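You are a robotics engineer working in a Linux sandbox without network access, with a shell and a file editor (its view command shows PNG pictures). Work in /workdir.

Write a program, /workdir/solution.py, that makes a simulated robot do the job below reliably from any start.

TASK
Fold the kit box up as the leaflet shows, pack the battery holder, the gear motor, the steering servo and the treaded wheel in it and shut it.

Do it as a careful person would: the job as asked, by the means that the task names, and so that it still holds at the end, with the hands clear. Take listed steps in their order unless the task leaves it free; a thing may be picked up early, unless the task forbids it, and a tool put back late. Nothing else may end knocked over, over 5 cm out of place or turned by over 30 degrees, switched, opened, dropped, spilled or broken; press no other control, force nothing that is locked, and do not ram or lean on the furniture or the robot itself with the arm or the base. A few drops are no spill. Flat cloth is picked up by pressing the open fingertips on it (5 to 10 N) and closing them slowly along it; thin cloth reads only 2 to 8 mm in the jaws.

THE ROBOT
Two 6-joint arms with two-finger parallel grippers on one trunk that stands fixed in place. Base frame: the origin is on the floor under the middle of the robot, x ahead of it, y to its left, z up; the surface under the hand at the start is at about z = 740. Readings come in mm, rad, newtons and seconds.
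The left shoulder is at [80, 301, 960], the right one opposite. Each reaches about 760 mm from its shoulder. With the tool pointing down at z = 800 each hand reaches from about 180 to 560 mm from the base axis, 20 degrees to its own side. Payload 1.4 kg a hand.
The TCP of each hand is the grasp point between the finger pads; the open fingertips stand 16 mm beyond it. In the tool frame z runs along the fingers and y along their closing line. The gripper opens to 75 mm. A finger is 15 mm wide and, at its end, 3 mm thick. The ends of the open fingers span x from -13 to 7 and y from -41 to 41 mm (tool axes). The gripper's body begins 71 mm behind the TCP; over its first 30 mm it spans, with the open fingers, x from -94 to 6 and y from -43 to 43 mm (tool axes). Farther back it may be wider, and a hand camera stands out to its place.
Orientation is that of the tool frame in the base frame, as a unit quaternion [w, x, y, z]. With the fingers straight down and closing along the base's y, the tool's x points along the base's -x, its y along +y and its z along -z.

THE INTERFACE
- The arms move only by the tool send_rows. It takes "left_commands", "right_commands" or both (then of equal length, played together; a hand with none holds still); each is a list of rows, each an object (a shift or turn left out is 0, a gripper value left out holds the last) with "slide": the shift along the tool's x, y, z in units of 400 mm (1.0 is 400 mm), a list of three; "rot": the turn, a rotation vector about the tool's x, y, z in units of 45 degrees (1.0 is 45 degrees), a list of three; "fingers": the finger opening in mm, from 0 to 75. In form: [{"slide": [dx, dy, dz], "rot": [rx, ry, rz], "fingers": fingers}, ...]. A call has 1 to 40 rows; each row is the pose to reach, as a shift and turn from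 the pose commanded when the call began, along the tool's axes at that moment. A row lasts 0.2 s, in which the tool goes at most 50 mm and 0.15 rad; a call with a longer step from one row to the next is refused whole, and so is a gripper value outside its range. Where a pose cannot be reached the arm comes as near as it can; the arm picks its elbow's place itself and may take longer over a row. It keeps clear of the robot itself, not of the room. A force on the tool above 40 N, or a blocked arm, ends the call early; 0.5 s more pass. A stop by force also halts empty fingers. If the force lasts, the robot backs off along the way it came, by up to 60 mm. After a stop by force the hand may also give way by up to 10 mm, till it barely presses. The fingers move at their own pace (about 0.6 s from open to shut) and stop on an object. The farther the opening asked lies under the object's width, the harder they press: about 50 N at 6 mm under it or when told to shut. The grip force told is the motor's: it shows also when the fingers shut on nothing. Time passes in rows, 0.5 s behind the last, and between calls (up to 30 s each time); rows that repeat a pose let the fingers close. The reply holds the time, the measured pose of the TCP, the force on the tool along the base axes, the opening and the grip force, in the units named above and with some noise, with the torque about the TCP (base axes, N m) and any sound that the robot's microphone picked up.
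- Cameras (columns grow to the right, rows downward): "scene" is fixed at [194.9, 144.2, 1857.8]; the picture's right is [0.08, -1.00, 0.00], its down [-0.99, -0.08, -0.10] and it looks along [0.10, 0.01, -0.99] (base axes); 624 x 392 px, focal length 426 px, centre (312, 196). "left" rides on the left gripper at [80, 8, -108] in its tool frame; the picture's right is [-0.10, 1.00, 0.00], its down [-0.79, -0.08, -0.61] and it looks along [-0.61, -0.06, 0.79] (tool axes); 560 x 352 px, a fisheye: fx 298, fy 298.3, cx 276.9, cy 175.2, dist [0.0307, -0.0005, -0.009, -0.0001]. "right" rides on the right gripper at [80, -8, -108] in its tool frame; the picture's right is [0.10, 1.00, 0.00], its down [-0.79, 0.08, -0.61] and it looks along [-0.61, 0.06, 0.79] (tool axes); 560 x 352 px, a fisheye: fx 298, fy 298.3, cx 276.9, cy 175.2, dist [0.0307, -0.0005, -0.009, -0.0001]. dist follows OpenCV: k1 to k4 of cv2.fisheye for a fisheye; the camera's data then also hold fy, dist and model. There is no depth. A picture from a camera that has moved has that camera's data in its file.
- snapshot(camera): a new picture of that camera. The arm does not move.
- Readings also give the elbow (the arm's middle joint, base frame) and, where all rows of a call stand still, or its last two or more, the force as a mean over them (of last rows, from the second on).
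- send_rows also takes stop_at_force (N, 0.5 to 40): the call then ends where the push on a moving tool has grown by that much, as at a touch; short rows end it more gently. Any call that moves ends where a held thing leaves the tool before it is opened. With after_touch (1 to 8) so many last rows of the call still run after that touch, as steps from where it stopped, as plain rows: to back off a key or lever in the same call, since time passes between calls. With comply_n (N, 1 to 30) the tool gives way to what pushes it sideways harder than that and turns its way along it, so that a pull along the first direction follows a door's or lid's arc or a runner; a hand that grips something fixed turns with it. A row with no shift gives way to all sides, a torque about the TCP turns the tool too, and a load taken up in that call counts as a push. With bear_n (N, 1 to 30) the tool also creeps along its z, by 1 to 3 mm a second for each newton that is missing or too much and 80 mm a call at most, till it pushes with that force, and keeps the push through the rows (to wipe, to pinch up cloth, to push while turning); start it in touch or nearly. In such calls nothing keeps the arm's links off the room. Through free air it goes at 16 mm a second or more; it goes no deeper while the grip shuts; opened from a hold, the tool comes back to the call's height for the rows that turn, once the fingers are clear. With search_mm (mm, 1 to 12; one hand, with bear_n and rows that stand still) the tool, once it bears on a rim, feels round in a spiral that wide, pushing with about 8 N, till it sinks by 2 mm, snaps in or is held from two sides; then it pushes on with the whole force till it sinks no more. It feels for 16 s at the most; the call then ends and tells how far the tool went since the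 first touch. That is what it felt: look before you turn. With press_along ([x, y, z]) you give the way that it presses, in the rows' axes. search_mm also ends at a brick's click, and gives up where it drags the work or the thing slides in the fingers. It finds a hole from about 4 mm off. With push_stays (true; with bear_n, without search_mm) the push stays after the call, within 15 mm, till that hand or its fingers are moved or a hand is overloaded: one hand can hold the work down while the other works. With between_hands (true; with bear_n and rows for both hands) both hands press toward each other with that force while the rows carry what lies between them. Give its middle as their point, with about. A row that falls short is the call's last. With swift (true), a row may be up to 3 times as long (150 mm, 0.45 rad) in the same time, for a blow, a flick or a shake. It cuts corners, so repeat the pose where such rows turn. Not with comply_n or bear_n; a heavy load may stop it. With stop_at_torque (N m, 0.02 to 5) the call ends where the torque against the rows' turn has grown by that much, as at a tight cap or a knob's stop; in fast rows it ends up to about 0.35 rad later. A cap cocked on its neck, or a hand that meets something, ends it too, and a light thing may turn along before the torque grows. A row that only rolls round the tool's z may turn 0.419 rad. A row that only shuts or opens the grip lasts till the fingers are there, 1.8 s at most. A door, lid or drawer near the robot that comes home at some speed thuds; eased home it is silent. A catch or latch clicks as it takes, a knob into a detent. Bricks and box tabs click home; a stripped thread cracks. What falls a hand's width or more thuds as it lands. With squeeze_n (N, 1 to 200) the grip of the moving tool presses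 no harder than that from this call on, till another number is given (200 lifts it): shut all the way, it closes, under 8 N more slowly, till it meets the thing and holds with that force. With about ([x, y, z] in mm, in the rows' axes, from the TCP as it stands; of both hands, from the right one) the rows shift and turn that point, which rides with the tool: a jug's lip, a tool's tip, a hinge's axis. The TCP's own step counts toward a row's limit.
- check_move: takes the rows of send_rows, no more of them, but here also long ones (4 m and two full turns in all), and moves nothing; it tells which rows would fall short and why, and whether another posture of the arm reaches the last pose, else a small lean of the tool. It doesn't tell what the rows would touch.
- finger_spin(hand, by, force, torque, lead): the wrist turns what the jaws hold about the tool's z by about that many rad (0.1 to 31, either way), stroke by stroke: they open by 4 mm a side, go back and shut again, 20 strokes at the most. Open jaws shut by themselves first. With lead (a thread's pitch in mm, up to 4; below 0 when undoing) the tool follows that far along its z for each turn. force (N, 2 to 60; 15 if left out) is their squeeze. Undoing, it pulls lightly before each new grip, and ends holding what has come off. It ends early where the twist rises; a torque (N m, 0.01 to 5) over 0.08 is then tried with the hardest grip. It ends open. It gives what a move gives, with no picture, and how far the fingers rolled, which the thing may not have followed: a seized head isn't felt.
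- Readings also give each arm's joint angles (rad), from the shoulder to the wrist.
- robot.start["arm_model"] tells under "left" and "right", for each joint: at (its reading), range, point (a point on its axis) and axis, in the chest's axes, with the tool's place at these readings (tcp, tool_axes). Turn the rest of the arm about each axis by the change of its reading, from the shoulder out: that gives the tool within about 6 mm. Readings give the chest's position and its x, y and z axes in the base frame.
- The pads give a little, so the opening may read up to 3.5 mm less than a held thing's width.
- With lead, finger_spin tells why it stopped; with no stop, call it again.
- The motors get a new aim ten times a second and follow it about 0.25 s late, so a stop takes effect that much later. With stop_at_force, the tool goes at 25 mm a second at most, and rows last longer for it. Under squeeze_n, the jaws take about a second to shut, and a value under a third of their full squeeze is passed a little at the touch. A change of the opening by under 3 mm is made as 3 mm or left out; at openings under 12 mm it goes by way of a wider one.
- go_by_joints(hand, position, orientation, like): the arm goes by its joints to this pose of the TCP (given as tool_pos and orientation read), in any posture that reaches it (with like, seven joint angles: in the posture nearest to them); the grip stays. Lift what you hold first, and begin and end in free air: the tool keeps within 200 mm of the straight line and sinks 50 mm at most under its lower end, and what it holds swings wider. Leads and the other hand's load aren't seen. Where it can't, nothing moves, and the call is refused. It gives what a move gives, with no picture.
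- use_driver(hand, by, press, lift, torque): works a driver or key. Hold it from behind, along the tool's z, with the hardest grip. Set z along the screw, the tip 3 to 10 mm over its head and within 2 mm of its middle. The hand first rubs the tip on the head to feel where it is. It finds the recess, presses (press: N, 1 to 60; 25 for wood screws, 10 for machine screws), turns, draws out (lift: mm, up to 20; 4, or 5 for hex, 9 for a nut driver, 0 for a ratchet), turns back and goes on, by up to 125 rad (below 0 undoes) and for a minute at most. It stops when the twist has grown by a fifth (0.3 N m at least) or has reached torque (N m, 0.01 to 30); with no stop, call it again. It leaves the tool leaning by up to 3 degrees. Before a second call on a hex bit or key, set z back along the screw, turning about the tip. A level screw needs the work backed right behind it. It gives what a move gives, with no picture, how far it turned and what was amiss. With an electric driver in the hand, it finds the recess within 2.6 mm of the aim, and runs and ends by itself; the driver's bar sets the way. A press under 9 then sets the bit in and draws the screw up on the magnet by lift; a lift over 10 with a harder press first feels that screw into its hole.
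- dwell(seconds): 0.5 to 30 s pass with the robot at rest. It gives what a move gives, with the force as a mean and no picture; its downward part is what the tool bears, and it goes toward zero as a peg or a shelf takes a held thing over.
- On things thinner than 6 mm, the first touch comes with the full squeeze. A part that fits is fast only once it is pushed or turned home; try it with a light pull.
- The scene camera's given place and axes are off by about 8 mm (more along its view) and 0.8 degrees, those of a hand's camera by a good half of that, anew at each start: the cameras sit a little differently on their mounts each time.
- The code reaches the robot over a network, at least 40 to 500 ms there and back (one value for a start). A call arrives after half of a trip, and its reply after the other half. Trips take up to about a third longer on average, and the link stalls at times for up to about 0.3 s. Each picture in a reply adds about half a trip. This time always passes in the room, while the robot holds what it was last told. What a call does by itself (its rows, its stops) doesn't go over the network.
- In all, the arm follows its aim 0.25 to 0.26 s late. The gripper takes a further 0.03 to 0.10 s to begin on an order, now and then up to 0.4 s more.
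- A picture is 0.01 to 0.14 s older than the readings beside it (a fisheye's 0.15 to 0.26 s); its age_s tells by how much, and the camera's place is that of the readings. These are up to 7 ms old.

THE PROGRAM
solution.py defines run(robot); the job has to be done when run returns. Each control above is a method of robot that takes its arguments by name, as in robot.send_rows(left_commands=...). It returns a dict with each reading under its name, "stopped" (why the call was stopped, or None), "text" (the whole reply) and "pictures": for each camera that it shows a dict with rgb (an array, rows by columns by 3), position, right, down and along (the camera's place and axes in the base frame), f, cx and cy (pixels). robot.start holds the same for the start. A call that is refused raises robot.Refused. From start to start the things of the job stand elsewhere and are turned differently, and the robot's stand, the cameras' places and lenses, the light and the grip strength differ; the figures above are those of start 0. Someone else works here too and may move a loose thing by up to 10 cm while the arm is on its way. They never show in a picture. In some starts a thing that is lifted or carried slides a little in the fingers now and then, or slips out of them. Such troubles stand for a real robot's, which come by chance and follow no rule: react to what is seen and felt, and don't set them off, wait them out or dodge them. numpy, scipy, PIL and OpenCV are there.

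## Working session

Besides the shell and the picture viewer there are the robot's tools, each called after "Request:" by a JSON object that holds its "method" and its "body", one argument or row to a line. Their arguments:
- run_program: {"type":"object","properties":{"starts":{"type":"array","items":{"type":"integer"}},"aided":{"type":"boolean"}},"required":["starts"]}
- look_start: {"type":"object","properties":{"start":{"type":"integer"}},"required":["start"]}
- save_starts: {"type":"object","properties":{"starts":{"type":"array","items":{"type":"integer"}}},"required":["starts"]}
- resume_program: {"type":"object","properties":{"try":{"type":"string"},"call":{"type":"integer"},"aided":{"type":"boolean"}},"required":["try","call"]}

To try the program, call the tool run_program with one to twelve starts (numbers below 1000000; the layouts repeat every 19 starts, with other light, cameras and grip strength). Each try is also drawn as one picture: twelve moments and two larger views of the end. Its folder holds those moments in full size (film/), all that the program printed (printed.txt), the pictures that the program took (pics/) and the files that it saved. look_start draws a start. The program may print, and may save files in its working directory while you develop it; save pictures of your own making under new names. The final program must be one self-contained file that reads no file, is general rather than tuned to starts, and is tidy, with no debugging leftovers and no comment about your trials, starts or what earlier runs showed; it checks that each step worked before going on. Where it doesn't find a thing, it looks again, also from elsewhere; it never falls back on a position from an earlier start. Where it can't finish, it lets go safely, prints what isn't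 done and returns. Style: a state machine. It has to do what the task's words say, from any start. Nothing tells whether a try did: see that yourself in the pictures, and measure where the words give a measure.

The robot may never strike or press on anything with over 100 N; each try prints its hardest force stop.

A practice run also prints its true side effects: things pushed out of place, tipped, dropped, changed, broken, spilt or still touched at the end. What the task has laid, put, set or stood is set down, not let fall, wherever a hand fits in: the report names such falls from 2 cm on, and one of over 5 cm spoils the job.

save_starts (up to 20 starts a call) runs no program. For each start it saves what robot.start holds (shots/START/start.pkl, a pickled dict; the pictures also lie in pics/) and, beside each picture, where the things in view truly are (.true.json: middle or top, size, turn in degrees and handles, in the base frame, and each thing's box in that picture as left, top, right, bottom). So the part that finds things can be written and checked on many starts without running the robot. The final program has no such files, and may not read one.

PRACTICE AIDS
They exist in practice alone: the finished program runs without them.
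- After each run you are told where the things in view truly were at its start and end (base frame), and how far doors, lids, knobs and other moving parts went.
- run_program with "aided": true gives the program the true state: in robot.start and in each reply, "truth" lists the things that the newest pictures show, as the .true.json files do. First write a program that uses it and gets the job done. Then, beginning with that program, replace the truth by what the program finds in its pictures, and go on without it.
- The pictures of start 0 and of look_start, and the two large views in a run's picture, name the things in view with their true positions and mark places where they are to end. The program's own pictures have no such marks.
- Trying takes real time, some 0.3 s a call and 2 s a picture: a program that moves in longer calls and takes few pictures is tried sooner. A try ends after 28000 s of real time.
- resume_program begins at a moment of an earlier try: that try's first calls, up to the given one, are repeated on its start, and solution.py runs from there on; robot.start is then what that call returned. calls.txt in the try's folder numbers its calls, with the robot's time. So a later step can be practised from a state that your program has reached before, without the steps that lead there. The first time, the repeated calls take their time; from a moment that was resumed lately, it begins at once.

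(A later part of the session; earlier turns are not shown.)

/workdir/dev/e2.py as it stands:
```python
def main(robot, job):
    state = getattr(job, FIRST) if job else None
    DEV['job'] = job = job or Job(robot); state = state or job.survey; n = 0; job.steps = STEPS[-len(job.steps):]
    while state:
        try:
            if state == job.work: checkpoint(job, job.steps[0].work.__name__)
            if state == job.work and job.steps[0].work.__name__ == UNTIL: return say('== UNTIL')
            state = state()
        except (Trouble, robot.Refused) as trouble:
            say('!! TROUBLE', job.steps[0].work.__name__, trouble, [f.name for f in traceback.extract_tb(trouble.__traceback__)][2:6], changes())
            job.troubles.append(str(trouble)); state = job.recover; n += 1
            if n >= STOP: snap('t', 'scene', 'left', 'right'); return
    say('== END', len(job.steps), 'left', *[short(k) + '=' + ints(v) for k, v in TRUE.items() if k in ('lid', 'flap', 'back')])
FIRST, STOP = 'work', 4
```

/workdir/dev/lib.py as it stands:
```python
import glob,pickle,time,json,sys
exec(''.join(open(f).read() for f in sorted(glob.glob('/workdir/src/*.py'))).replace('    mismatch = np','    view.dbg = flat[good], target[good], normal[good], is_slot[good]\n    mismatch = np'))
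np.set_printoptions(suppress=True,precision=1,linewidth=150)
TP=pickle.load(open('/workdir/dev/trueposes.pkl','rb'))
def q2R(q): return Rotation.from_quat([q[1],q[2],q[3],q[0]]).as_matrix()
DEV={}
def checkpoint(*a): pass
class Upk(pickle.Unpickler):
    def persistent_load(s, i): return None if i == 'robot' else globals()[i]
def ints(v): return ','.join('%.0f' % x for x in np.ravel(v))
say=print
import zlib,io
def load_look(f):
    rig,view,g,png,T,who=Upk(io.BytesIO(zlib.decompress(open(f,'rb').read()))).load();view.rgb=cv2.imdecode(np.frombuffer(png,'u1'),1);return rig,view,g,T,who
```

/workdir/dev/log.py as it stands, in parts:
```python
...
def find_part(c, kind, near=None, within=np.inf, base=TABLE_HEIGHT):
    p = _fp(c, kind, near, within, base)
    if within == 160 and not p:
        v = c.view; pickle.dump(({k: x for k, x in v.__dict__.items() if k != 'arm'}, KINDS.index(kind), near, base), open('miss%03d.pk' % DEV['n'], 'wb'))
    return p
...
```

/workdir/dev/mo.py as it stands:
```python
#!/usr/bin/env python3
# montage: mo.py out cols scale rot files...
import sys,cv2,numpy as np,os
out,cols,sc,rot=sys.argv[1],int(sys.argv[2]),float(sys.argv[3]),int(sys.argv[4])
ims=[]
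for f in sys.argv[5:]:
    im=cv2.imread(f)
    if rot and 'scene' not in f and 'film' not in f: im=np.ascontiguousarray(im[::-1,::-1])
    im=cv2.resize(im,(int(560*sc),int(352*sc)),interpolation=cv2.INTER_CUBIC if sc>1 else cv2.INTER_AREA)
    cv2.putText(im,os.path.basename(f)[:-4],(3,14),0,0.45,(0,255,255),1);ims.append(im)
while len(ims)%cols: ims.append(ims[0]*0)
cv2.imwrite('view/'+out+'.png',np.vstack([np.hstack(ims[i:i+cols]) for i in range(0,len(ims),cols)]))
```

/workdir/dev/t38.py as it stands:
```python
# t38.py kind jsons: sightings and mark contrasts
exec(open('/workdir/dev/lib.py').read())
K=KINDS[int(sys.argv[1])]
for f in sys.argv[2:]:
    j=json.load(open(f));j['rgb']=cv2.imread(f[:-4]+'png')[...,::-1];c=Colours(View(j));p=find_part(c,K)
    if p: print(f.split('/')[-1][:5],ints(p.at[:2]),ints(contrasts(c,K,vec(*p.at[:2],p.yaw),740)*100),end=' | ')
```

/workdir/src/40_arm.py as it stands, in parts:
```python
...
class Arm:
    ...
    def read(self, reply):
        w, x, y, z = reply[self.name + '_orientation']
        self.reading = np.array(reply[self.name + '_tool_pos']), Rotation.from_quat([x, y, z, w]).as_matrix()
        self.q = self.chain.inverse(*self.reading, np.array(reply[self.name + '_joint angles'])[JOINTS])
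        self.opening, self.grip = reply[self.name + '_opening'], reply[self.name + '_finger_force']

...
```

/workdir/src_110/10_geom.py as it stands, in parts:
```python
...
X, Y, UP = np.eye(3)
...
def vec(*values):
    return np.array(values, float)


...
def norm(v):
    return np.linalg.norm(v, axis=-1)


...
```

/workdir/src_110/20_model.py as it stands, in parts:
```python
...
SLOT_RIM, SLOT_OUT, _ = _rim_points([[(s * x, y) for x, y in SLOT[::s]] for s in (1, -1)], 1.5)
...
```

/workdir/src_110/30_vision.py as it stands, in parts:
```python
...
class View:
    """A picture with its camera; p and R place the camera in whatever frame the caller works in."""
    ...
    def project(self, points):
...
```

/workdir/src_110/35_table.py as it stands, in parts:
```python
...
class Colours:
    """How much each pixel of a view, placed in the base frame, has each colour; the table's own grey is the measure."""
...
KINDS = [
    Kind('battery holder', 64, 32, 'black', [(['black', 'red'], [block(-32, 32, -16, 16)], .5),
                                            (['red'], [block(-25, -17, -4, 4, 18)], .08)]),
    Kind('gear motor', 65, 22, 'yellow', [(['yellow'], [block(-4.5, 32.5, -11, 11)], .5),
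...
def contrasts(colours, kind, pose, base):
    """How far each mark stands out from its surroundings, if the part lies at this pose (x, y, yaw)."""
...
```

```bash
cd /workdir && cat src/35_table.py
```

```text
# ---------------------------------------------------------------- the table and the parts

TABLE_HEIGHT, CELL = 740., 4.
GRID = np.stack(np.meshgrid(np.arange(152, 880, CELL), np.arange(-780, 780, CELL), TABLE_HEIGHT, indexing='ij'), -1)[:, :, 0]


def cells(points):
    """Columns and rows of the grid under points of the base frame."""
    return (points[..., 1::-1] - GRID[0, 0, 1::-1]) / CELL


def silhouette(rim, shape):
    """The cells that the box's panels cover, given the columns and rows of their rims."""
    mask = np.zeros(shape, 'u1')
    for i in range(len(NAMES)):
        cv2.fillPoly(mask, [(rim[RIM_PANEL == i] * 8).round().astype('i4')], 1, shift=3)
    return mask


def search_box(box, card, camera, yaws):
    """The place at which the box best matches a map that holds 1 for card, -1 for other things and 0 for the unseen."""
    middle, matches = box.to_world(MIDDLE), []
    rim = box.rim
    rim = camera + (rim - camera) * (camera[2] - TABLE_HEIGHT) / np.maximum(camera[2] - rim[:, 2:], 40) - middle
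    for yaw in yaws:
        shadow = rim + (box.rim - middle) @ (rot(UP * (yaw - box.yaw)).T - np.eye(3))
        mask = silhouette(shadow[:, 1::-1] / CELL + 90, (181, 181))
        score = cv2.filter2D(card, -1, 2. * mask - cv2.dilate(mask, np.ones((21, 21))), borderType=cv2.BORDER_CONSTANT)
        at = GRID.reshape(-1, 3)[score.argmax()] - rot(UP * yaw) @ MIDDLE
        matches.append((score.max(), *at[:2], yaw))
    return np.array(max(matches)[1:])


class Table:
    """Where the table top is free. What lies between it and the robot is a void, all else an obstacle."""
    LEAFLET_LEAN = .45

    def __init__(self, free):
        labels = cv2.connectedComponents(cv2.morphologyEx(free.astype('u1'), cv2.MORPH_CLOSE, np.ones((9, 9))))[1]
        free = labels == np.bincount(labels.ravel())[1:].argmax() + 1
        void = np.arange(len(free))[:, None] < max(np.median(free.argmax(0)[free.any(0)]) + 8, 24)
        self.maps = [cv2.distanceTransform(mask.astype('u1'), cv2.DIST_L2, 5).clip(0, 200) * CELL for mask in (free, free | void)]

    def support(self, points):
        """How far the free top reaches round each point."""
        return sample(self.maps[0], cells(points)).ravel()

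    def room(self, points):
        """How far each point is from the leaflet, the walls and other things."""
        return sample(self.maps[1], cells(points - X * self.LEAFLET_LEAN * (points[:, 2:] - TABLE_HEIGHT))).ravel()


class Colours:
    """How much each pixel of a view, placed in the base frame, has each colour; the table's own grey is the measure."""

    def __init__(self, view):
        self.view, self.cells = view, view.project(GRID)
        r, g, b = np.log(cv2.GaussianBlur(view.rgb.astype('f4'), (0, 0), .7) + 6).transpose(2, 0, 1)
        tone = np.dstack([g, r - g, g - b])
        seen = sample(tone, self.cells)[(sample(view.hidden, self.cells) == 0) & (norm(GRID[..., :2] - [420, 0]) < 480)
                                        & (abs(GRID[..., 0] - 430) < 200)]
        grey = seen[(seen[:, 0] > 3.9) & (abs(seen[:, 1] + .15) < .2) & (abs(seen[:, 2]) < .25)]
        tone -= np.median(np.vstack([grey, [[4.8, -.1, 0]] * 30]), 0)
        light, red, yellow = tone.transpose(2, 0, 1)
        tint = cv2.GaussianBlur(tone[..., 1:], (0, 0), 1.5)
        self.maps = {
            'table': ramp(norm(tint), .09, .05) * ramp(light, -1, -.8) * ramp(light, .5, .35),
            'card': ramp(red, .15, .25) * ramp(red - yellow, .3, .15) * ramp(yellow, .2, .3) * ramp(yellow, .95, .75),
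            'black': ramp(light, -.45, -.95) * ramp(abs(red + yellow), .52, .32),
            'metal': ramp(red, .04, .09) * ramp(abs(yellow), .22, .14) * ramp(light, -.9, -.6),
            'yellow': ramp(yellow - red / 2, .35, .75),
            'blue': ramp(yellow, -.2, -.6),
            'red': ramp(red - yellow, .25, .6)}

    def from_above(self, colour):
        return sample(self.maps[colour] * (1 - self.view.hidden), self.cells)


def block(x0, x1, y0, y1, z0=0., z1=18.5):
    return np.array(list(product((x0, x1), (y0, y1), (z0, z1))), float)


def drum(radius, z0=0., z1=18.):
    return np.array([(radius * cosd(a), radius * sind(a), z) for a in range(0, 360, 24) for z in (z0, z1)])


# Each kind has the colour to search for, and marks: colours that fill bodies, and how far they have to stand out.
Kind = namedtuple('Kind', 'name length width colour marks')
KINDS = [
    Kind('battery holder', 64, 32, 'black', [(['black', 'red'], [block(-32, 32, -16, 16)], .5),
                                            (['red'], [block(-25, -17, -4, 4, 18)], .08)]),
    Kind('gear motor', 65, 22, 'yellow', [(['yellow'], [block(-4.5, 32.5, -11, 11)], .5),
                                         (['black'], [block(-32.5, -27, -10, 10, 1, 17)], -.3),
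                                         (['metal'], [block(-26, -6, -8, 8, 12, 17)], .08)]),
    Kind('steering servo', 54, 37, 'blue', [(['blue'], [block(-20, 20, -17.5, 17.5), block(-27, 27, 9, 11.5)], .45)]),
    Kind('treaded wheel', 50, 50, 'yellow', [(['black', 'yellow'], [drum(25)], .4), (['yellow'], [drum(17, 17)], .2),
                                            (['black'], [drum(25)], .22)]),
]
Sighting = namedtuple('Sighting', 'at yaw score')


def contrasts(colours, kind, pose, base):
    """How far each mark stands out from its surroundings, if the part lies at this pose (x, y, yaw)."""
    view, R, at = colours.view, rot(UP * pose[2]), vec(*pose[:2], base)
    corners = view.project(block(-45, 45, -45, 45) + at)
    low = np.maximum(corners.min(0).astype(int), 0)
    window = tuple(slice(a, max(a + 1, b)) for a, b in zip(low[::-1], corners.max(0).astype(int)[::-1]))
    shown, found = 1. - view.hidden[window], []

    def cover(bodies):
        mask = np.zeros(shown.shape, 'u1')
        for body in bodies if shown.size else ():
            hull = cv2.convexHull(((view.project(body @ R.T + at) - low) * 16).astype('i4'))
            cv2.fillConvexPoly(mask, hull, 255, cv2.LINE_AA, 4)
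        return mask / 255

    for (names, bodies, _), against in zip(kind.marks, (1, 1, .4)):
        colour = np.minimum(sum(colours.maps[name][window] for name in names), 1)
        inside = cover(bodies)
        rim = cover([b + (b - b.mean(0)) / np.ptp(b, axis=0) * [10, 10, 0] for b in bodies]) - inside
        if (inside * shown).sum() < .7 * inside.sum() + 1:
            return np.zeros(len(kind.marks))
        found.append(vec(1, -against) @ [(colour * mask * shown).sum() / ((mask * shown).sum() + 1e-6) for mask in (inside, rim)])
    return np.array(found)


def fit_part(colours, kind, seed, base):
    weights = [1, .2, .5][:len(kind.marks)]

    def score(pose):
        return contrasts(colours, kind, pose, base) @ weights

    def climb(pose, sizes):
        best = score(pose)
        for size in sizes:
            for move in np.vstack([np.eye(3), -np.eye(3)]) * [size, size, 2.5 * size]:
                while (value := score(pose + move)) > best:
                    pose, best = pose + move, value
        return pose

    middle = kind.marks[0][1][0].mean(0)
    starts = [climb(vec(*(seed - rot(UP * yaw) @ middle)[:2], yaw), [4]) for yaw in range(0, 360, 30)]
    pose = max((climb(pose, [3, 1.5, .7, .4]) for pose in sorted(starts, key=score)[-3:]), key=score)
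    if all(contrasts(colours, kind, pose, base) > [least for _, _, least in kind.marks]):
        return Sighting(vec(*pose[:2], base), pose[2], score(pose))


def is_lookalike(colours, kind, part):
    """Whether another kind of the same colour explains a sighting better."""
    middle = part.at + rot(UP * part.yaw) @ kind.marks[0][1][0].mean(0)
    rivals = (fit_part(colours, other, middle, part.at[2]) for other in KINDS if other is not kind and other.colour == kind.colour)
    return any(rival and rival.score > part.score and norm(rival.at - part.at) < 28 for rival in rivals)


def find_part(colours, kind, near=None, within=np.inf, base=TABLE_HEIGHT):
    """The best sighting of a part in a view, or None. It is sought at patches of its colour and where it is expected."""
    mask, seeds = (colours.from_above(kind.colour) > .4).astype('u1'), [] if near is None else [near]
    for operation in cv2.MORPH_CLOSE, cv2.MORPH_OPEN:
        mask = cv2.morphologyEx(mask, operation, np.ones((3, 3)))
        _, _, stats, centres = cv2.connectedComponentsWithStats(mask)
        for area, (column, row) in zip(stats[1:, cv2.CC_STAT_AREA] * CELL ** 2, centres[1:]):
            seed = GRID[round(row), round(column)]
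            seed = seed + (colours.view.p - seed) * (base + 12 - seed[2]) / (colours.view.p[2] - seed[2])
            is_new = all(norm((seed - other)[:2]) > 8 for other in seeds)
            if is_new and 400 < area < 6000 and (near is None or norm((seed - near)[:2]) < within):
                seeds.append(seed)
    found = sorted(filter(None, (fit_part(colours, kind, seed, base) for seed in seeds)), key=lambda part: -part.score)
    return next((part for part in found if not is_lookalike(colours, kind, part)), None)
```

```bash
cd /workdir && export OMP_NUM_THREADS=1 OPENBLAS_NUM_THREADS=1 && python3 dev/t38.py 0 runs/111_start111/pics/0*.json | cut -c1-1800; echo; python3 dev/mo.py b 2 1.2 1 runs/111_start111/pics/000_scene.png runs/111_start111/pics/026_right.png runs/111_start111/pics/057_left.png runs/111_start111/pics/090_left.png
```

```text
000_l 565,-17 59,76 | 000_r 565,-38 64,80 | 000_s 593,-20 70,73 | 005_l 564,-18 56,76 | 007_l 562,-20 57,78 | 010_l 563,-20 57,67 | 012_l 557,-15 54,68 | 014_r 561,-40 60,76 | 017_r 562,-33 60,77 | 019_r 586,-29 67,75 | 021_r 582,-38 64,70 | 026_r 574,-28 51,83 | 036_l 564,-18 58,78 | 038_l 563,-21 55,77 | 041_l 562,-20 58,68 | 043_l 557,-15 55,68 | 045_r 560,-40 60,77 | 048_r 564,-34 61,78 | 050_r 586,-28 67,75 | 052_r 582,-38 66,70 | 071_l 565,-22 60,80 | 076_l 555,-16 55,77 | 081_r 563,-33 62,79 | 083_r 587,-29 69,75 | 085_r 585,-36 66,75 | 090_l 571,-36 51,85 | 099_l 567,-17 58,79 | 
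```

View /workdir/view/b.png

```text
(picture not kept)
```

```bash
cd /workdir && cat src/44_survey.py src/46_parts.py
```

```text
# ---------------------------------------------------------------- surveying

# Where a hand looks from: ahead, out to its own side, turned outward by, tilted up by. The first is its place of rest.
LOOKOUTS = [(250, 320, 15, 0), (310, 320, 20, 25), (310, 130, -10, 25), (250, 130, -10, 0)]


def lookout(arm, x, y, yaw, tilt, height=230):
    turn = rot(UP * yaw * arm.side) @ rot(Y * -tilt) @ DOWN
    return arm.box.pose_from_world(vec(x, y * arm.side, TABLE_HEIGHT + height), turn)


def park(arm, at=LOOKOUTS[0]):
    arm.point = FINGERTIPS
    tip, turn = lookout(arm, *at)
    if norm(arm.aim - tip) > 25 or arm.last.fingers < OPEN:
        arm.travel(tip, turn, fingers=OPEN).arrive()
    return arm


def inspect(rig, y, *guesses, height=150):
    """Looks at the box from above."""
    park(rig.rear)
    rig.fore.point = FINGERTIPS
    return rig.look(rig.fore.travel(vec(-15, y, height), DOWN, fingers=OPEN), *guesses)


def poll(views, likenesses):
    """The mean vote of several views on each cell; near and steep views count the most."""
    weights = [norm(GRID - view.in_world().p) ** -4 * (sample(view.hidden, view.project(GRID)) == 0) for view in views]
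    votes = [view.vote(likeness) for view, likeness in zip(views, likenesses)]
    return (np.sum(np.multiply(weights, votes), 0) / (np.sum(weights, 0) + 1e-14)).astype('f4')


def survey(rig, swing, guesses):
    """Looks over the table with both hands, from poses that are turned and raised by swing."""
    views = []
    for arm in sorted(rig.arms, key=lambda arm: -arm.tip[2]):
        park(arm)
    for arm in rig.arms:
        views += [HandView(park(arm, (x, y, yaw + swing, tilt, 230 + swing))) for x, y, yaw, tilt in LOOKOUTS[::-1]]
    take_stock(rig, views, guesses)


def take_stock(rig, views, guesses):
    """Finds the box, the parts and the free part of the table."""
    box, colours = rig.box, [Colours(view.in_world()) for view in views]
    card = poll(views, [c.maps['card'] for c in colours])
    yaws = np.arange(-90, 270, 5) if box.angles['side-'] < 20 else box.yaw + np.arange(-30, 31, 5)
    *box.origin[:2], box.yaw = search_box(box, card, np.mean([view.p for view in views], 0), yaws)
    box.mirror = 1 if box.yaw < 90 else -1
    rig.stirred(25, 5)
    shown = [(sample(view.hidden, view.project(box.rim)) == 0).mean() for view in views]
    fitted = set()
    for rank, i in enumerate(np.argsort(shown)[::-1]):
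        if shown[i] > .3:
            with suppress(Trouble):
                fitted.add(rig.learn(views[i], *(guesses if rank < 3 else ())).arm)
                views[i].arm.assume(views[i].arm.errors)
    if len(fitted) < 2:
        raise Trouble('the box is not to be seen')
    colours = [Colours(view.in_world()) for view in views]
    free = box.footprint | (poll(views, [c.maps['table'] for c in colours]) > 0)
    for kind in KINDS:
        found = [(part.score - norm(part.at - c.view.p) / 1500, part) for c in colours if (part := find_part(c, kind))]
        if found:
            part = rig.parts[kind.name] = max(found, key=lambda pair: pair[0])[1]
            free |= norm(GRID - part.at) < 45
        elif not is_packed(rig, rig.parts.get(kind.name)):
            rig.parts.pop(kind.name, None)
    rig.free |= free
    rig.table = Table(rig.free)


# ---------------------------------------------------------------- carrying the parts

PADS = vec(-2, 0, 9)
GENTLE_SQUEEZE = 30
WING_EDGE = 72      # how far from the middle of the box the lid's wings come down
# Skew is the hand's turn from the part's long axis; the hand leans outward by tilt.
Grip = namedtuple('Grip', 'arm skew tilt')


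def top_of(kind, part):
    top = np.array(list(product(np.linspace(-.5, .5, 9), np.linspace(-.5, .5, 7), [1])))
    top = top[norm(top[:, :2]) < .51] if kind.length == kind.width else top
    return top * [kind.length, kind.width, 18] @ rot(UP * part.yaw).T + part.at


def raised_card(box):
    return box.rim[box.rim[:, 2] > TABLE_HEIGHT + 10]


def other_things(rig, kind):
    """Points on raised card and on the other parts."""
    tops = [top_of(other, rig.parts[other.name]) for other in KINDS if other is not kind and other.name in rig.parts]
    return np.vstack([raised_card(rig.box), *tops])


def span(kind, skew):
    """How far the fingers have to open to pass round a part."""
    off = abs(wrap(skew, 90)) * (kind.length > kind.width)
    return (kind.width if abs(wrap(skew, 180)) < 45 else kind.length) / cosd(off) + 25 * sind(off)


def gripping(grip, part):
    """The hand's pose when it holds a part."""
    return grip.arm.box.pose_from_world(part.at + UP * (10 + 6 * sind(grip.tilt)),
                                        rot(UP * (part.yaw + grip.skew)) @ rot(Y * -grip.tilt) @ DOWN)


def standoffs(turn):
    """Where the hand stops for a look on its way to a part."""
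    return 35 * UP - 50 * turn[:, 2], 26 * UP


def in_sight(grip, part):
    """Whether the hand's camera sees a part past the robot's plate, from each standoff."""
    arm, (tip, turn), edge = grip.arm, gripping(grip, part), part.at - 15 * X
    rays = arm.box.to_world(tip + np.array(standoffs(turn)) + turn @ (arm.mount[0] - PADS)) - edge
    return edge[0] + rays[:, 0] / rays[:, 2] * (PLATE_HEIGHT + 20 - edge[2]) > PLATE_FRONT + 5


def has_room(grip, part, opening, things, margin):
    """Whether the arm reaches a part with this grip and the hand keeps clear of other things there."""
    arm, (tip, turn) = grip.arm, gripping(grip, part)
    arm.point = PADS
    x, y, z = ((arm.box.from_world(things) - tip) @ turn + PADS - FINGERTIPS).T
    if np.any((-110 < z) & (z < margin) & (abs(y) < opening / 2 + 3 - .28 * z + margin)
              & (np.maximum(1.16 * z - 5, -95) - margin < x) & (x < 6 + margin)):
        return False
    if not all(arm.reaches(at, turn, opening) for at in (tip, tip + 65 * UP, tip + standoffs(turn)[0])):
        return False
    balls = arm.true_balls(arm.solve(tip, turn))[4:]
    return min(np.minimum(norm(balls[:, None] - things).min(1) - 4, balls[:, 2] - TABLE_HEIGHT) - RADII[4:]) > max(4, margin)


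def grips(rig, kind, part, square):
    """The ways to take a part, the best first. Only a square grip tells well how the part will lie in the hand."""
    things, is_round = other_things(rig, kind), kind.length == kind.width
    options = []
    for arm, skew, tilt in product(rig.arms, range(0, 360, 15), (12, 22, 32) if square else (0, 12, 22, 32, 40, 45)):
        outward = (part.at - arm.chain.points[0])[:2]
        roll = abs(wrap(part.yaw + skew - atand(*outward[::-1])))
        off = abs(wrap(skew, 180)) * (not is_round)
        if roll < 110 and norm(outward) < 510 + 4.2 * tilt and off in ((0,) if square else (0, 15, 30, 90)):
            arm.point, grip = PADS, Grip(arm, skew, tilt)
            with suppress(NoWay):
                stretch = max(0, 50 - np.degrees(arm.solve(*gripping(grip, part))[2]))
                hidden = ~in_sight(grip, part) @ [150, 20]
                failures = 30 * rig.failed_grips.count((kind.name, arm, tilt))
                options.append((1.5 * (off + stretch) + tilt + roll / 5 + norm(outward) / 10 + hidden + failures, grip))
    for _, grip in sorted(options, key=lambda option: option[0]):
        if has_room(grip, part, min(OPEN, span(kind, grip.skew) + 24), things, 3):
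            yield grip


def still_there(rig, kind, grip):
    """Measures a part from close by. Tells whether it lies about where the grip was planned for."""
    planned = rig.parts[kind.name]
    part = find_part(Colours(HandView(grip.arm)), kind, planned.at, 160, rig.box.origin[2] + 3 * is_packed(rig, planned))
    rig.check(part, 'the %s is not where it was' % kind.name)
    turned = wrap(part.yaw - planned.yaw, 180) * (kind.length > kind.width)
    part = rig.parts[kind.name] = part._replace(yaw=planned.yaw + turned)
    tip, turn = gripping(grip, part)
    return norm(part.at - planned.at) < 20 and abs(turned) < 15 and all(grip.arm.reaches(tip + UP * z, turn, spare=.4) for z in (0, 26))


def pick_up(rig, kind, grip):
    """Closes in on a part and takes it. Tells whether this grip still suited."""
    arm = grip.arm
    park(arm.other)
    arm.point = PADS
    tip, turn = gripping(grip, rig.parts[kind.name])
    far, close = standoffs(turn)
    arm.travel(tip + far, turn, fingers=OPEN)
    # From a hand that leans far, the closer view would be too flat to be of use.
    for _ in range(2 if grip.tilt < 30 and in_sight(grip, rig.parts[kind.name])[1] else 1):
        if not still_there(rig, kind, grip):
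            return False
        tip, turn = gripping(grip, rig.parts[kind.name])
        arm.to(tip + close, turn, fingers=min(OPEN, span(kind, grip.skew) + 24)).settle()
    arm.to(tip, step=9).wait(2).go()
    rig.check(norm(arm.tip - tip) < 9, 'the fingers do not get round the %s' % kind.name)
    arm.wait(2, fingers=0).go(GENTLE_SQUEEZE)
    rig.check(kind.width - 9 < arm.opening < span(kind, grip.skew) + 10, 'the %s is not held well' % kind.name)
    arm.carrying = tip, turn
    return True


def put_down(rig, kind, grip, goal):
    arm, (tip, turn), held = grip.arm, gripping(grip, goal), grip.arm.opening
    into_box = is_packed(rig, goal)
    arm.travel(tip + (58 if into_box else 20) * UP, turn, above=77 if into_box else 42).settle()
    rig.check(arm.opening > min(held, kind.width) - 9, 'the %s has slipped out' % kind.name)
    if not into_box:
        arm.carrying = tip, turn
    arm.to(tip + 10 * UP, step=16).to(tip, push=-2 * UP, step=5).wait(1).to().go()
    arm.carrying = None
    rig.parts[kind.name] = goal
    arm.wait(2, fingers=arm.opening + (8 if into_box else 24)).go(FULL_SQUEEZE)
    arm.by(15 * UP, step=8).by(50 * UP).go()


def move_part(rig, kind, goals, square=False):
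    """Carries a part to the first of the goals that some grip allows; tells whether there was one."""
    for _ in range(6):
        things = other_things(rig, kind)
        ways = ((grip, goal) for grip in grips(rig, kind, rig.parts[kind.name], square) for goal in goals(grip)
                if has_room(grip, goal, span(kind, grip.skew) + 8, things, 0))
        grip, goal = next(ways, (None, None))
        if grip is None:
            return False
        try:
            is_held = pick_up(rig, kind, grip)
        except Trouble:
            rig.failed_grips.append((kind.name, grip.arm, grip.tilt))
            raise
        if is_held:
            put_down(rig, kind, grip, goal)
            return True
    raise Trouble('the %s does not stay where it is' % kind.name)


def distance_to(area, points):
    return sample(cv2.distanceTransform(1 - area, cv2.DIST_L2, 5) * CELL, cells(points)).ravel()


def from_shoulder(rig, part):
    """The level line to a part from the nearer shoulder."""
    return min(((part.at - arm.chain.points[0]) * [1, 1, 0] for arm in rig.arms), key=norm)


def loose_parts(rig, but=None):
    """The kinds and places of the parts on the table, the farthest first."""
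    parts = [(kind, rig.parts[kind.name]) for kind in KINDS if kind is not but and kind.name in rig.parts]
    return sorted((pair for pair in parts if not is_packed(rig, pair[1])), key=lambda pair: -norm(from_shoulder(rig, pair[1])))


def move_aside(rig, kind, area, suits=lambda grip, part: True):
    """Moves a part to the nearest free spot within easy reach that lies outside an area of the table, if it can."""
    spots, part = GRID[::5, ::5].reshape(-1, 3), rig.parts[kind.name]
    spots = spots[(distance_to(area, spots) > 60) & (rig.table.support(spots) > 60)]
    # A far part is taken with a leaning hand, which needs room in front of it.
    lanes = [other.at - line * share for _, other in loose_parts(rig, kind)
             if norm(line := from_shoulder(rig, other)) > 500 for share in (.1, .2, .3)]
    spots = spots[norm((spots[:, None] - np.vstack([other_things(rig, kind), *lanes]))[..., :2]).min(1) > 65]

    def goals(grip):
        outward = (spots - grip.arm.chain.points[0])[:, :2]
        cost = norm(spots - part.at) + 3 * np.maximum([abs(norm(outward) - 345) - 105, abs(spots[:, 1]) - 400], 0).sum(0)
        order = np.argsort(cost)
        for i in *order[:30], *order[30::6]:
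            goal = Sighting(vec(*spots[i, :2], part.at[2]), atand(*outward[i, ::-1]) - grip.skew, 0)
            if any(suits(square, goal) for square in grips(rig, kind, goal, True)):
                yield goal

    return move_part(rig, kind, goals)


def lay_aside(rig, kind, area, suits):
    """Moves a part aside, if need be after its neighbours."""
    at = rig.parts[kind.name].at
    neighbours = sorted((norm(part.at - at), other) for other, part in loose_parts(rig, kind) if norm(part.at - at) < 230)
    while not move_aside(rig, kind, area, suits):
        if not neighbours:
            raise NoWay('the %s cannot be moved to a better place' % kind.name)
        move_aside(rig, neighbours.pop(0)[1], area | (norm(GRID - at) < 180))


def is_packed(rig, part):
    return part is not None and all(abs(rig.box.from_world(part.at))[:2] < [78, 72])


def is_stowed(rig, kind):
    """Whether a part lies in a corner of the box, clear of the other corners and of where the wings come down."""
    top = rig.box.from_world(top_of(kind, rig.parts[kind.name]))[:, :2]
    return all(abs(top).max(0) < [WING_EDGE, 68]) and all((top * np.sign(top.mean(0))).min(0) > [-15, -5])


def slots(rig, kind, grip):
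    """The free corners of the box; a long and a short part share each of its two rows."""
    box = rig.box
    packed = [(other, box.from_world(part.at)) for other in KINDS
              if other is not kind and is_packed(rig, part := rig.parts.get(other.name))]
    first = 1 if grip.arm is rig.rear else -1
    for row, end in product((first, -first), (1, -1)):
        beside = [(other, at[0] * end) for other, at in packed if at[1] * row > 0]
        if not any(x > 0 or (other.length > 60) == (kind.length > 60) for other, x in beside):
            x = max((WING_EDGE + x + other.length / 2) / 2 for other, x in beside) if beside else WING_EDGE - 9 - kind.length / 2
            at = vec(end * x, row * (52 - kind.width / 2), 3)
            yield Sighting(box.to_world(at), atand(*box.axes[1::-1, 0]) - grip.skew, 0)


def look_inside(rig):
    """Notes where the parts in the box lie, and returns their names."""
    colours = Colours(inspect(rig, -10).in_world())
    inside = {kind.name: part for kind in KINDS if (part := find_part(colours, kind, rig.box.origin, 110, rig.box.origin[2] + 3))}
    rig.parts.update(inside)
    return list(inside)


def pack_part(rig, kind):
    def packable(grip, _):
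        return any(has_room(grip, slot, kind.width + 8, other_things(rig, kind), 0) for slot in slots(rig, kind, grip))

    for _ in range(3):
        rig.check(kind.name in rig.parts, 'the %s is not to be seen' % kind.name)
        if is_stowed(rig, kind):
            return
        if move_part(rig, kind, lambda grip: slots(rig, kind, grip), square=True):
            rig.check(kind.name in look_inside(rig), 'the %s does not show in the box' % kind.name)
        elif not is_packed(rig, rig.parts[kind.name]):
            lay_aside(rig, kind, rig.box.footprint, packable)
    rig.check(is_packed(rig, rig.parts.get(kind.name)), 'the %s is not in the box' % kind.name)
```

```bash
cd /workdir && cat dev/t42.py; cat dev/lib.py; ls runs | wc -l; ls runs | cut -d_ -f1 | sort -n | uniq | tail -15 | tr '\n' ' '
```

```text
exec(open('/workdir/dev/lib.py').read())
from multiprocessing import Pool
def one(f):
    j=json.load(open(f));im=cv2.imread(f[:-4]+'png');j['rgb']=im[...,::-1];v=View(j);c=Colours(v);out=[]
    for k in range(4):
        p=find_part(c,KINDS[k])
        if p:
            u=v.project(p.at[None]+UP*10)[0];s=int(298*55/norm(p.at-v.p))
            out.append((k,p.score,cv2.resize(cv2.getRectSubPix(im,(2*s,2*s),tuple(map(float,u))),(44,44))))
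    return out
if __name__=='__main__':
    fs=[f for d in sorted(glob.glob('runs/10[125]_start*')) for l in [sorted(glob.glob(d+'/pics/*_[lr]*.json'))] for f in l[:16]+l[-34:-14]]
    with Pool(2) as P: R=[o for r in P.imap(one,fs) for o in r]
    rows=[]
    for k in range(4):
        S=sorted((r for r in R if r[0]==k),key=lambda r:r[1]);print(k,len(S));T=[]
        for r in S[:40]:
            t=np.vstack([r[2],np.zeros((11,44,3),'u1')]);cv2.putText(t,'%d'%(r[1]*100),(0,53),0,.3,(255,255,255));T.append(t)
        rows+=[np.hstack(T[:20]),np.hstack(T[20:])]
    cv2.imwrite('view/b.png',np.vstack(rows))
import glob,pickle,time,json,sys
exec(''.join(open(f).read() for f in sorted(glob.glob('/workdir/src/*.py'))).replace('    mismatch = np','    view.dbg = flat[good], target[good], normal[good], is_slot[good]\n    mismatch = np'))
np.set_printoptions(suppress=True,precision=1,linewidth=150)
TP=pickle.load(open('/workdir/dev/trueposes.pkl','rb'))
def q2R(q): return Rotation.from_quat([q[1],q[2],q[3],q[0]]).as_matrix()
DEV={}
def checkpoint(*a): pass
class Upk(pickle.Unpickler):
    def persistent_load(s, i): return None if i == 'robot' else globals()[i]
def ints(v): return ','.join('%.0f' % x for x in np.ravel(v))
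say=print
import zlib,io
def load_look(f):
    rig,view,g,png,T,who=Upk(io.BytesIO(zlib.decompress(open(f,'rb').read()))).load();view.rgb=cv2.imdecode(np.frombuffer(png,'u1'),1);return rig,view,g,T,who
189
097 098 099 100 101 102 103 104 105 106 107 108 109 110 111 
```

```bash
cd /workdir && export OMP_NUM_THREADS=1 OPENBLAS_NUM_THREADS=1 && cat > dev/t43.py <<'E'
# sightings under loosened thresholds
exec(open('/workdir/dev/lib.py').read())
from multiprocessing import Pool
OLD=[[m[2] for m in K.marks] for K in KINDS]
LOOSE=[(.2,.05),(.3,-.5,.02),(.25,),(.25,.12,.12)]
KINDS[:]=[K._replace(marks=[(m[0],m[1],l) for m,l in zip(K.marks,L)]) for K,L in zip(KINDS,LOOSE)]
def one(f):
    j=json.load(open(f));im=cv2.imread(f[:-4]+'png');j['rgb']=im[...,::-1];v=View(j);c=Colours(v);out=[]
    for k in range(4):
        p=find_part(c,KINDS[k])
        if p:
            u=v.project(p.at[None]+UP*10)[0];s=int(298*55/norm(p.at-v.p))
            out.append((k,p.score,contrasts(c,KINDS[k],vec(*p.at[:2],p.yaw),740),f,cv2.resize(cv2.getRectSubPix(im,(2*s,2*s),tuple(map(float,u))),(52,52))))
    return out
if __name__=='__main__':
    fs=[f for d in sorted(glob.glob('runs/11[01]_start*')+glob.glob('runs/10[589]_start*')) for l in [sorted(glob.glob(d+'/pics/*_[lr]*.json'))] for f in l[2:18]+l[-34:-14]]
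    print(len(fs))
    with Pool(2) as P: R=[o for r in P.imap(one,fs) for o in r]
    pickle.dump((OLD,R),open('/tmp/t43.pk','wb'))
E
cat > dev/t44.py <<'E'
import pickle,numpy as np,cv2,sys
OLD,R=pickle.load(open('/tmp/t43.pk','rb'))
if len(sys.argv)>1: OLD=eval(sys.argv[1])
rows=[]
for k in range(4):
    A=[r for r in R if r[0]==k]
    S=sorted((r for r in A if not all(r[2]>OLD[k])),key=lambda r:-r[1]);print(k,len(A),len(S));T=[]
    ok=np.array([r[2] for r in A if all(r[2]>OLD[k])]);print(np.percentile(ok,[1,5,50],axis=0).round(2).tolist())
    for r in S[:44]:
        t=np.vstack([r[4],np.zeros((11,52,3),'u1')]);cv2.putText(t,','.join('%d'%(x*100) for x in r[2]),(0,61),0,.3,(255,255,255));T.append(t)
    T+=[np.zeros((63,52,3),'u1')]*(44-len(T))
    rows+=[np.hstack(T[:22]),np.hstack(T[22:])]
cv2.imwrite('view/b.png',np.vstack(rows))
E
time python3 dev/t43.py && python3 dev/t44.py
```

```text
984
0 465 75
[[0.51, 0.12], [0.54, 0.46], [0.69, 0.78]]
1 443 42
[[0.51, -0.03, 0.11], [0.53, 0.01, 0.19], [0.69, 0.34, 0.37]]
2 436 27
[[0.46], [0.51], [0.61]]
3 410 16
[[0.44, 0.31, 0.26], [0.5, 0.4, 0.31], [0.72, 0.71, 0.41]]
real	4m23.401s
user	8m37.181s
sys	0m4.146s
```

View /workdir/view/b.png

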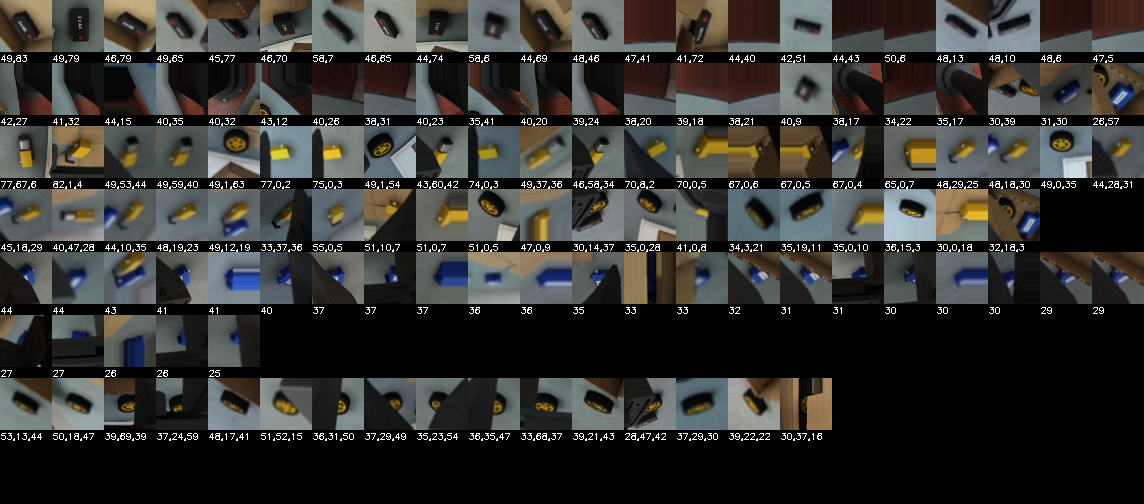

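```bash
cd /workdir && export OMP_NUM_THREADS=1 OPENBLAS_NUM_THREADS=1 && cat dev/ed.py && grep -n "find_part\|fit_part" src/*.py dev/e2.py dev/log.py | cut -c1-170; awk 'length>130{print FILENAME": "FNR": "length}' src/*.py
```

```text
import glob
def path(f): return glob.glob('/workdir/src/%s*'%f)[0] if isinstance(f,int) else f
def sub(f,a,b):
    f=path(f);s=open(f).read(); assert s.count(a)==1,(f,a,s.count(a)); open(f,'w').write(s.replace(a,b))
def cut(f,a,b,new):
    "replace from the start of a up to (not including) b; b None = end"
    f=path(f);s=open(f).read(); assert s.count(a)==1,(f,a,s.count(a)); i=s.index(a);j=len(s) if b is None else s.index(b,i+1); open(f,'w').write(s[:i]+new+s[j:])
src/35_table.py:127:def fit_part(colours, kind, seed, base):
src/35_table.py:151:    rivals = (fit_part(colours, other, middle, part.at[2]) for other in KINDS if other is not kind and other.colour == kind.colour)
src/35_table.py:155:def find_part(colours, kind, near=None, within=np.inf, base=TABLE_HEIGHT):
src/35_table.py:167:    found = sorted(filter(None, (fit_part(colours, kind, seed, base) for seed in seeds)), key=lambda part: -part.score)
src/44_survey.py:64:        found = [(part.score - norm(part.at - c.view.p) / 1500, part) for c in colours if (part := find_part(c, kind))]
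src/46_parts.py:87:    part = find_part(Colours(HandView(grip.arm)), kind, planned.at, 160, rig.box.origin[2] + 3 * is_packed(rig, planned))
src/46_parts.py:224:    inside = {kind.name: part for kind in KINDS if (part := find_part(colours, kind, rig.box.origin, 110, rig.box.origin[2] + 3))}
dev/log.py:68:_fp = find_part
dev/log.py:69:def find_part(c, kind, near=None, within=np.inf, base=TABLE_HEIGHT):
src/35_table.py: 151: 131
src/46_parts.py: 92: 136
```

```bash
cd /workdir && cat src/70_run.py
```

```text
# ---------------------------------------------------------------- the steps of the job

def fold_sides(rig):
    park(rig.rear)
    for name, at, out, tilt in ('side-', (-86.5, -50), -X, 36), ('side+', (86.5, -20), X, 40):
        crease_in_stages(rig, rig.fore, Crease(rig.box, name, at, out, 47.5, 90), 83, 6, tilt)


def fold_ears(rig, names, held_at, press, first):
    for name in names:
        if rig.box.angles[name] < EAR_HALF_IN + 12:
            if not rig.rear.last.load.any():
                hold_down(rig.rear, held_at, LEANING, press)
            turn_ear(rig, rig.fore, name, first)
    lift_off(rig.rear)
    inspect(rig, PANELS[names[0]][1][1] / 3 - 20)


def fold_front_ears(rig):
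    crease_in_stages(rig, rig.fore, Crease(rig.box, 'inner', (-25, -136.6), -Y, 44, 0), 15, 2)
    fold_ears(rig, FRONT_EARS, (0, 150), 25, 12)


def fold_front(rig):
    box = rig.box

    def held_at(y, *works):
        hold_down(rig.rear, (0, y), LEANING, 22, -4 * Y)
        for work in works:
            work(rig, rig.fore)
        lift_off(rig.rear)

    park(rig.fore)
    if box.angles['front'] < 22:
        held_at(25, lift_front)
    if box.angles['top'] + box.angles['inner'] < 48:
        held_at(235, crease_top)
    if box.angles['front'] < 80 or 'click' not in rig.heard:
        rig.heard = ''
        held_at(30, roll_front, seat_tabs)
    inspect(rig, -45, {'front': 50, 'top': 50, 'inner': 55})
    rig.check(box.angles['front'] > 80, 'the front wall does not stay up')


def fold_back_ears(rig):
    fold_ears(rig, BACK_EARS, (0, 265), 22, 20)


def fold_wings(rig):
    park(rig.fore)
    crease_in_stages(rig, rig.rear, Crease(rig.box, 'flap', (20, 282.5), Y, 38.7, 0), 47, 3, 38, (110, 110))
    for name, at, out in ('wing+', (82.5, 220), X), ('wing-', (-82.5, 220), -X):
        crease_in_stages(rig, rig.rear, Crease(rig.box, name, at, out, 38.7, -90), 88, 5, 38, (178, 178))


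def fold_back(rig):
    if rig.box.angles['back'] < 10:
        lift_lid(rig, rig.rear)
    else:
        hold_floor(rig.fore)
    raise_back(rig, rig.rear)
    lift_off(rig.fore)
    inspect(rig, -10, {'back': 15})
    rig.check(rig.box.angles['back'] > 28, 'the back wall does not stay up')


def pack(rig):
    look_inside(rig)
    for kind in KINDS:
        pack_part(rig, kind)


def is_shut(box):
    return box.angles['back'] + box.angles['lid'] > 168


def shut(rig):
    if is_shut(rig.box):
        rig.fore.travel(vec(0, -52, 95), pitched(15), fingers=0)
    else:
        lower_lid(rig)
        tuck_flap(rig)
    press_lid(rig)
    inspect(rig, -70, *LID_STAGES[-3:-1], height=190)
    rig.check(is_shut(rig.box), 'the lid does not stay shut')


def any_of(*names):
    return [{name: angle} for name in names for angle in (10, 35, 60, 88)]


def stages(names, *angles):
    return [dict(zip(names, stage)) for stage in angles]


# Places of the box (x, y, yaw) that suit the two arms best, for work on its front half and on its lid.
FOR_FRONT, FOR_LID = (386, -170, 3), (392, -90, 3)
FRONT_STAGES = stages(('front', 'top', 'inner'), (5, 0, 20), (34, 0, 22), (36, 25, 17), (36, 48, 17), (50, 50, 55), (89, 75, 100))
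LID_STAGES = stages(('back', 'lid', 'flap'), (0, 0, 60), (16, 0, 50), (41, 0, 50), (48, 22, 50), (48, 45, 45), (84, 67, 55),
                    (88, 94, 85))
# The guesses of a step are the crease angles that it may leave behind when it is broken off.
Step = namedtuple('Step', 'title work station guesses')
STEPS = [Step('folding the sides up', fold_sides, FOR_FRONT, any_of(*SIDES)),
         Step('folding the front ears in', fold_front_ears, FOR_FRONT, stages(['inner'], [0], [22])),
         Step('rolling the front wall over the ears', fold_front, FOR_FRONT, FRONT_STAGES),
         Step('folding the back ears in', fold_back_ears, FOR_FRONT, []),
         Step('creasing the wings and the flap', fold_wings, FOR_LID, any_of(*WINGS, 'flap')),
         Step('folding the back wall up', fold_back, FOR_LID, LID_STAGES[:4]),
         Step('packing the parts', pack, None, []),
         Step('shutting the lid', shut, FOR_LID, LID_STAGES[2:])]
MOST_TROUBLES = 6      # in one step


def set_back(arm):
    """Sets a carried part down where it was taken from, or else where it is."""
    try:
        tip, turn = arm.carrying
        arm.travel(tip + 20 * UP, turn).to(tip, step=6).wait(1).go()
    except Trouble:
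        arm.rows = []
        arm.to(vec(*arm.aim[:2], 14), step=8).wait(1).go()


def let_go(rig):
    """Takes the load off both hands, the higher one first, sets down what they carry, opens them and lifts them clear."""
    def rise(arm):
        arm.carrying, arm.point = None, FINGERTIPS
        arm.wait(2, fingers=min(OPEN, arm.opening + 16)).go(FULL_SQUEEZE)
        if (along := arm.pose()[1][:, 2])[2] > -cosd(43):
            with suppress(NoWay):
                arm.by(-70 * along, step=15)
            arm.go()
        for height in range(int(arm.aim[2]) + 20, 110, 20):
            arm.to(vec(*arm.aim[:2], height)).go()

    for arm in sorted(rig.arms, key=lambda arm: -arm.tip[2]):
        for move in [lambda arm: arm.to().go()] + [set_back] * bool(arm.carrying and arm.opening > 10) + [rise]:
            arm.rows, arm.other.rows = [], []
            with suppress(Trouble):
                move(arm)
        arm.rows = []


class Job:
    """The state machine. Each state does its part and returns the next; any trouble leads to recover."""

    def __init__(self, robot):
        self.rig, self.steps, self.troubles = Rig(robot), list(STEPS), []

    def survey(self):
        box, guesses = self.rig.box, self.steps[0].guesses if self.troubles else []
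        box.expect({name: box.angles[name] for guess in guesses for name in guess}, 12)
        survey(self.rig, [0, 0, 15, -15][len(self.troubles) % 4], guesses)
        return self.position

    def position(self):
        if self.steps[0].station and self.rig.box.angles['back'] < 8:
            bring_to_station(self.rig, self.steps)
        return self.work

    def work(self):
        self.steps[0].work(self.rig)
        self.steps, self.troubles = self.steps[1:], []
        return self.position if self.steps else self.finish

    def recover(self):
        let_go(self.rig)
        return self.survey if len(self.troubles) <= MOST_TROUBLES else self.finish

    def finish(self):
        for arm in self.rig.arms:
            with suppress(Trouble):
                park(arm)
        if self.steps:
            print('Not done: %s. Last trouble: %s.' % (', '.join(step.title for step in self.steps), self.troubles[-1]))
        else:
            print('The box is folded, packed and shut.')


def run(robot):
    job = Job(robot)
    state = job.survey
    while state:
        try:
            state = state()
        except Trouble as trouble:
            print('Trouble while %s: %s.' % (job.steps[0].title, trouble))
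            job.troubles.append(str(trouble))
            state = job.recover
```

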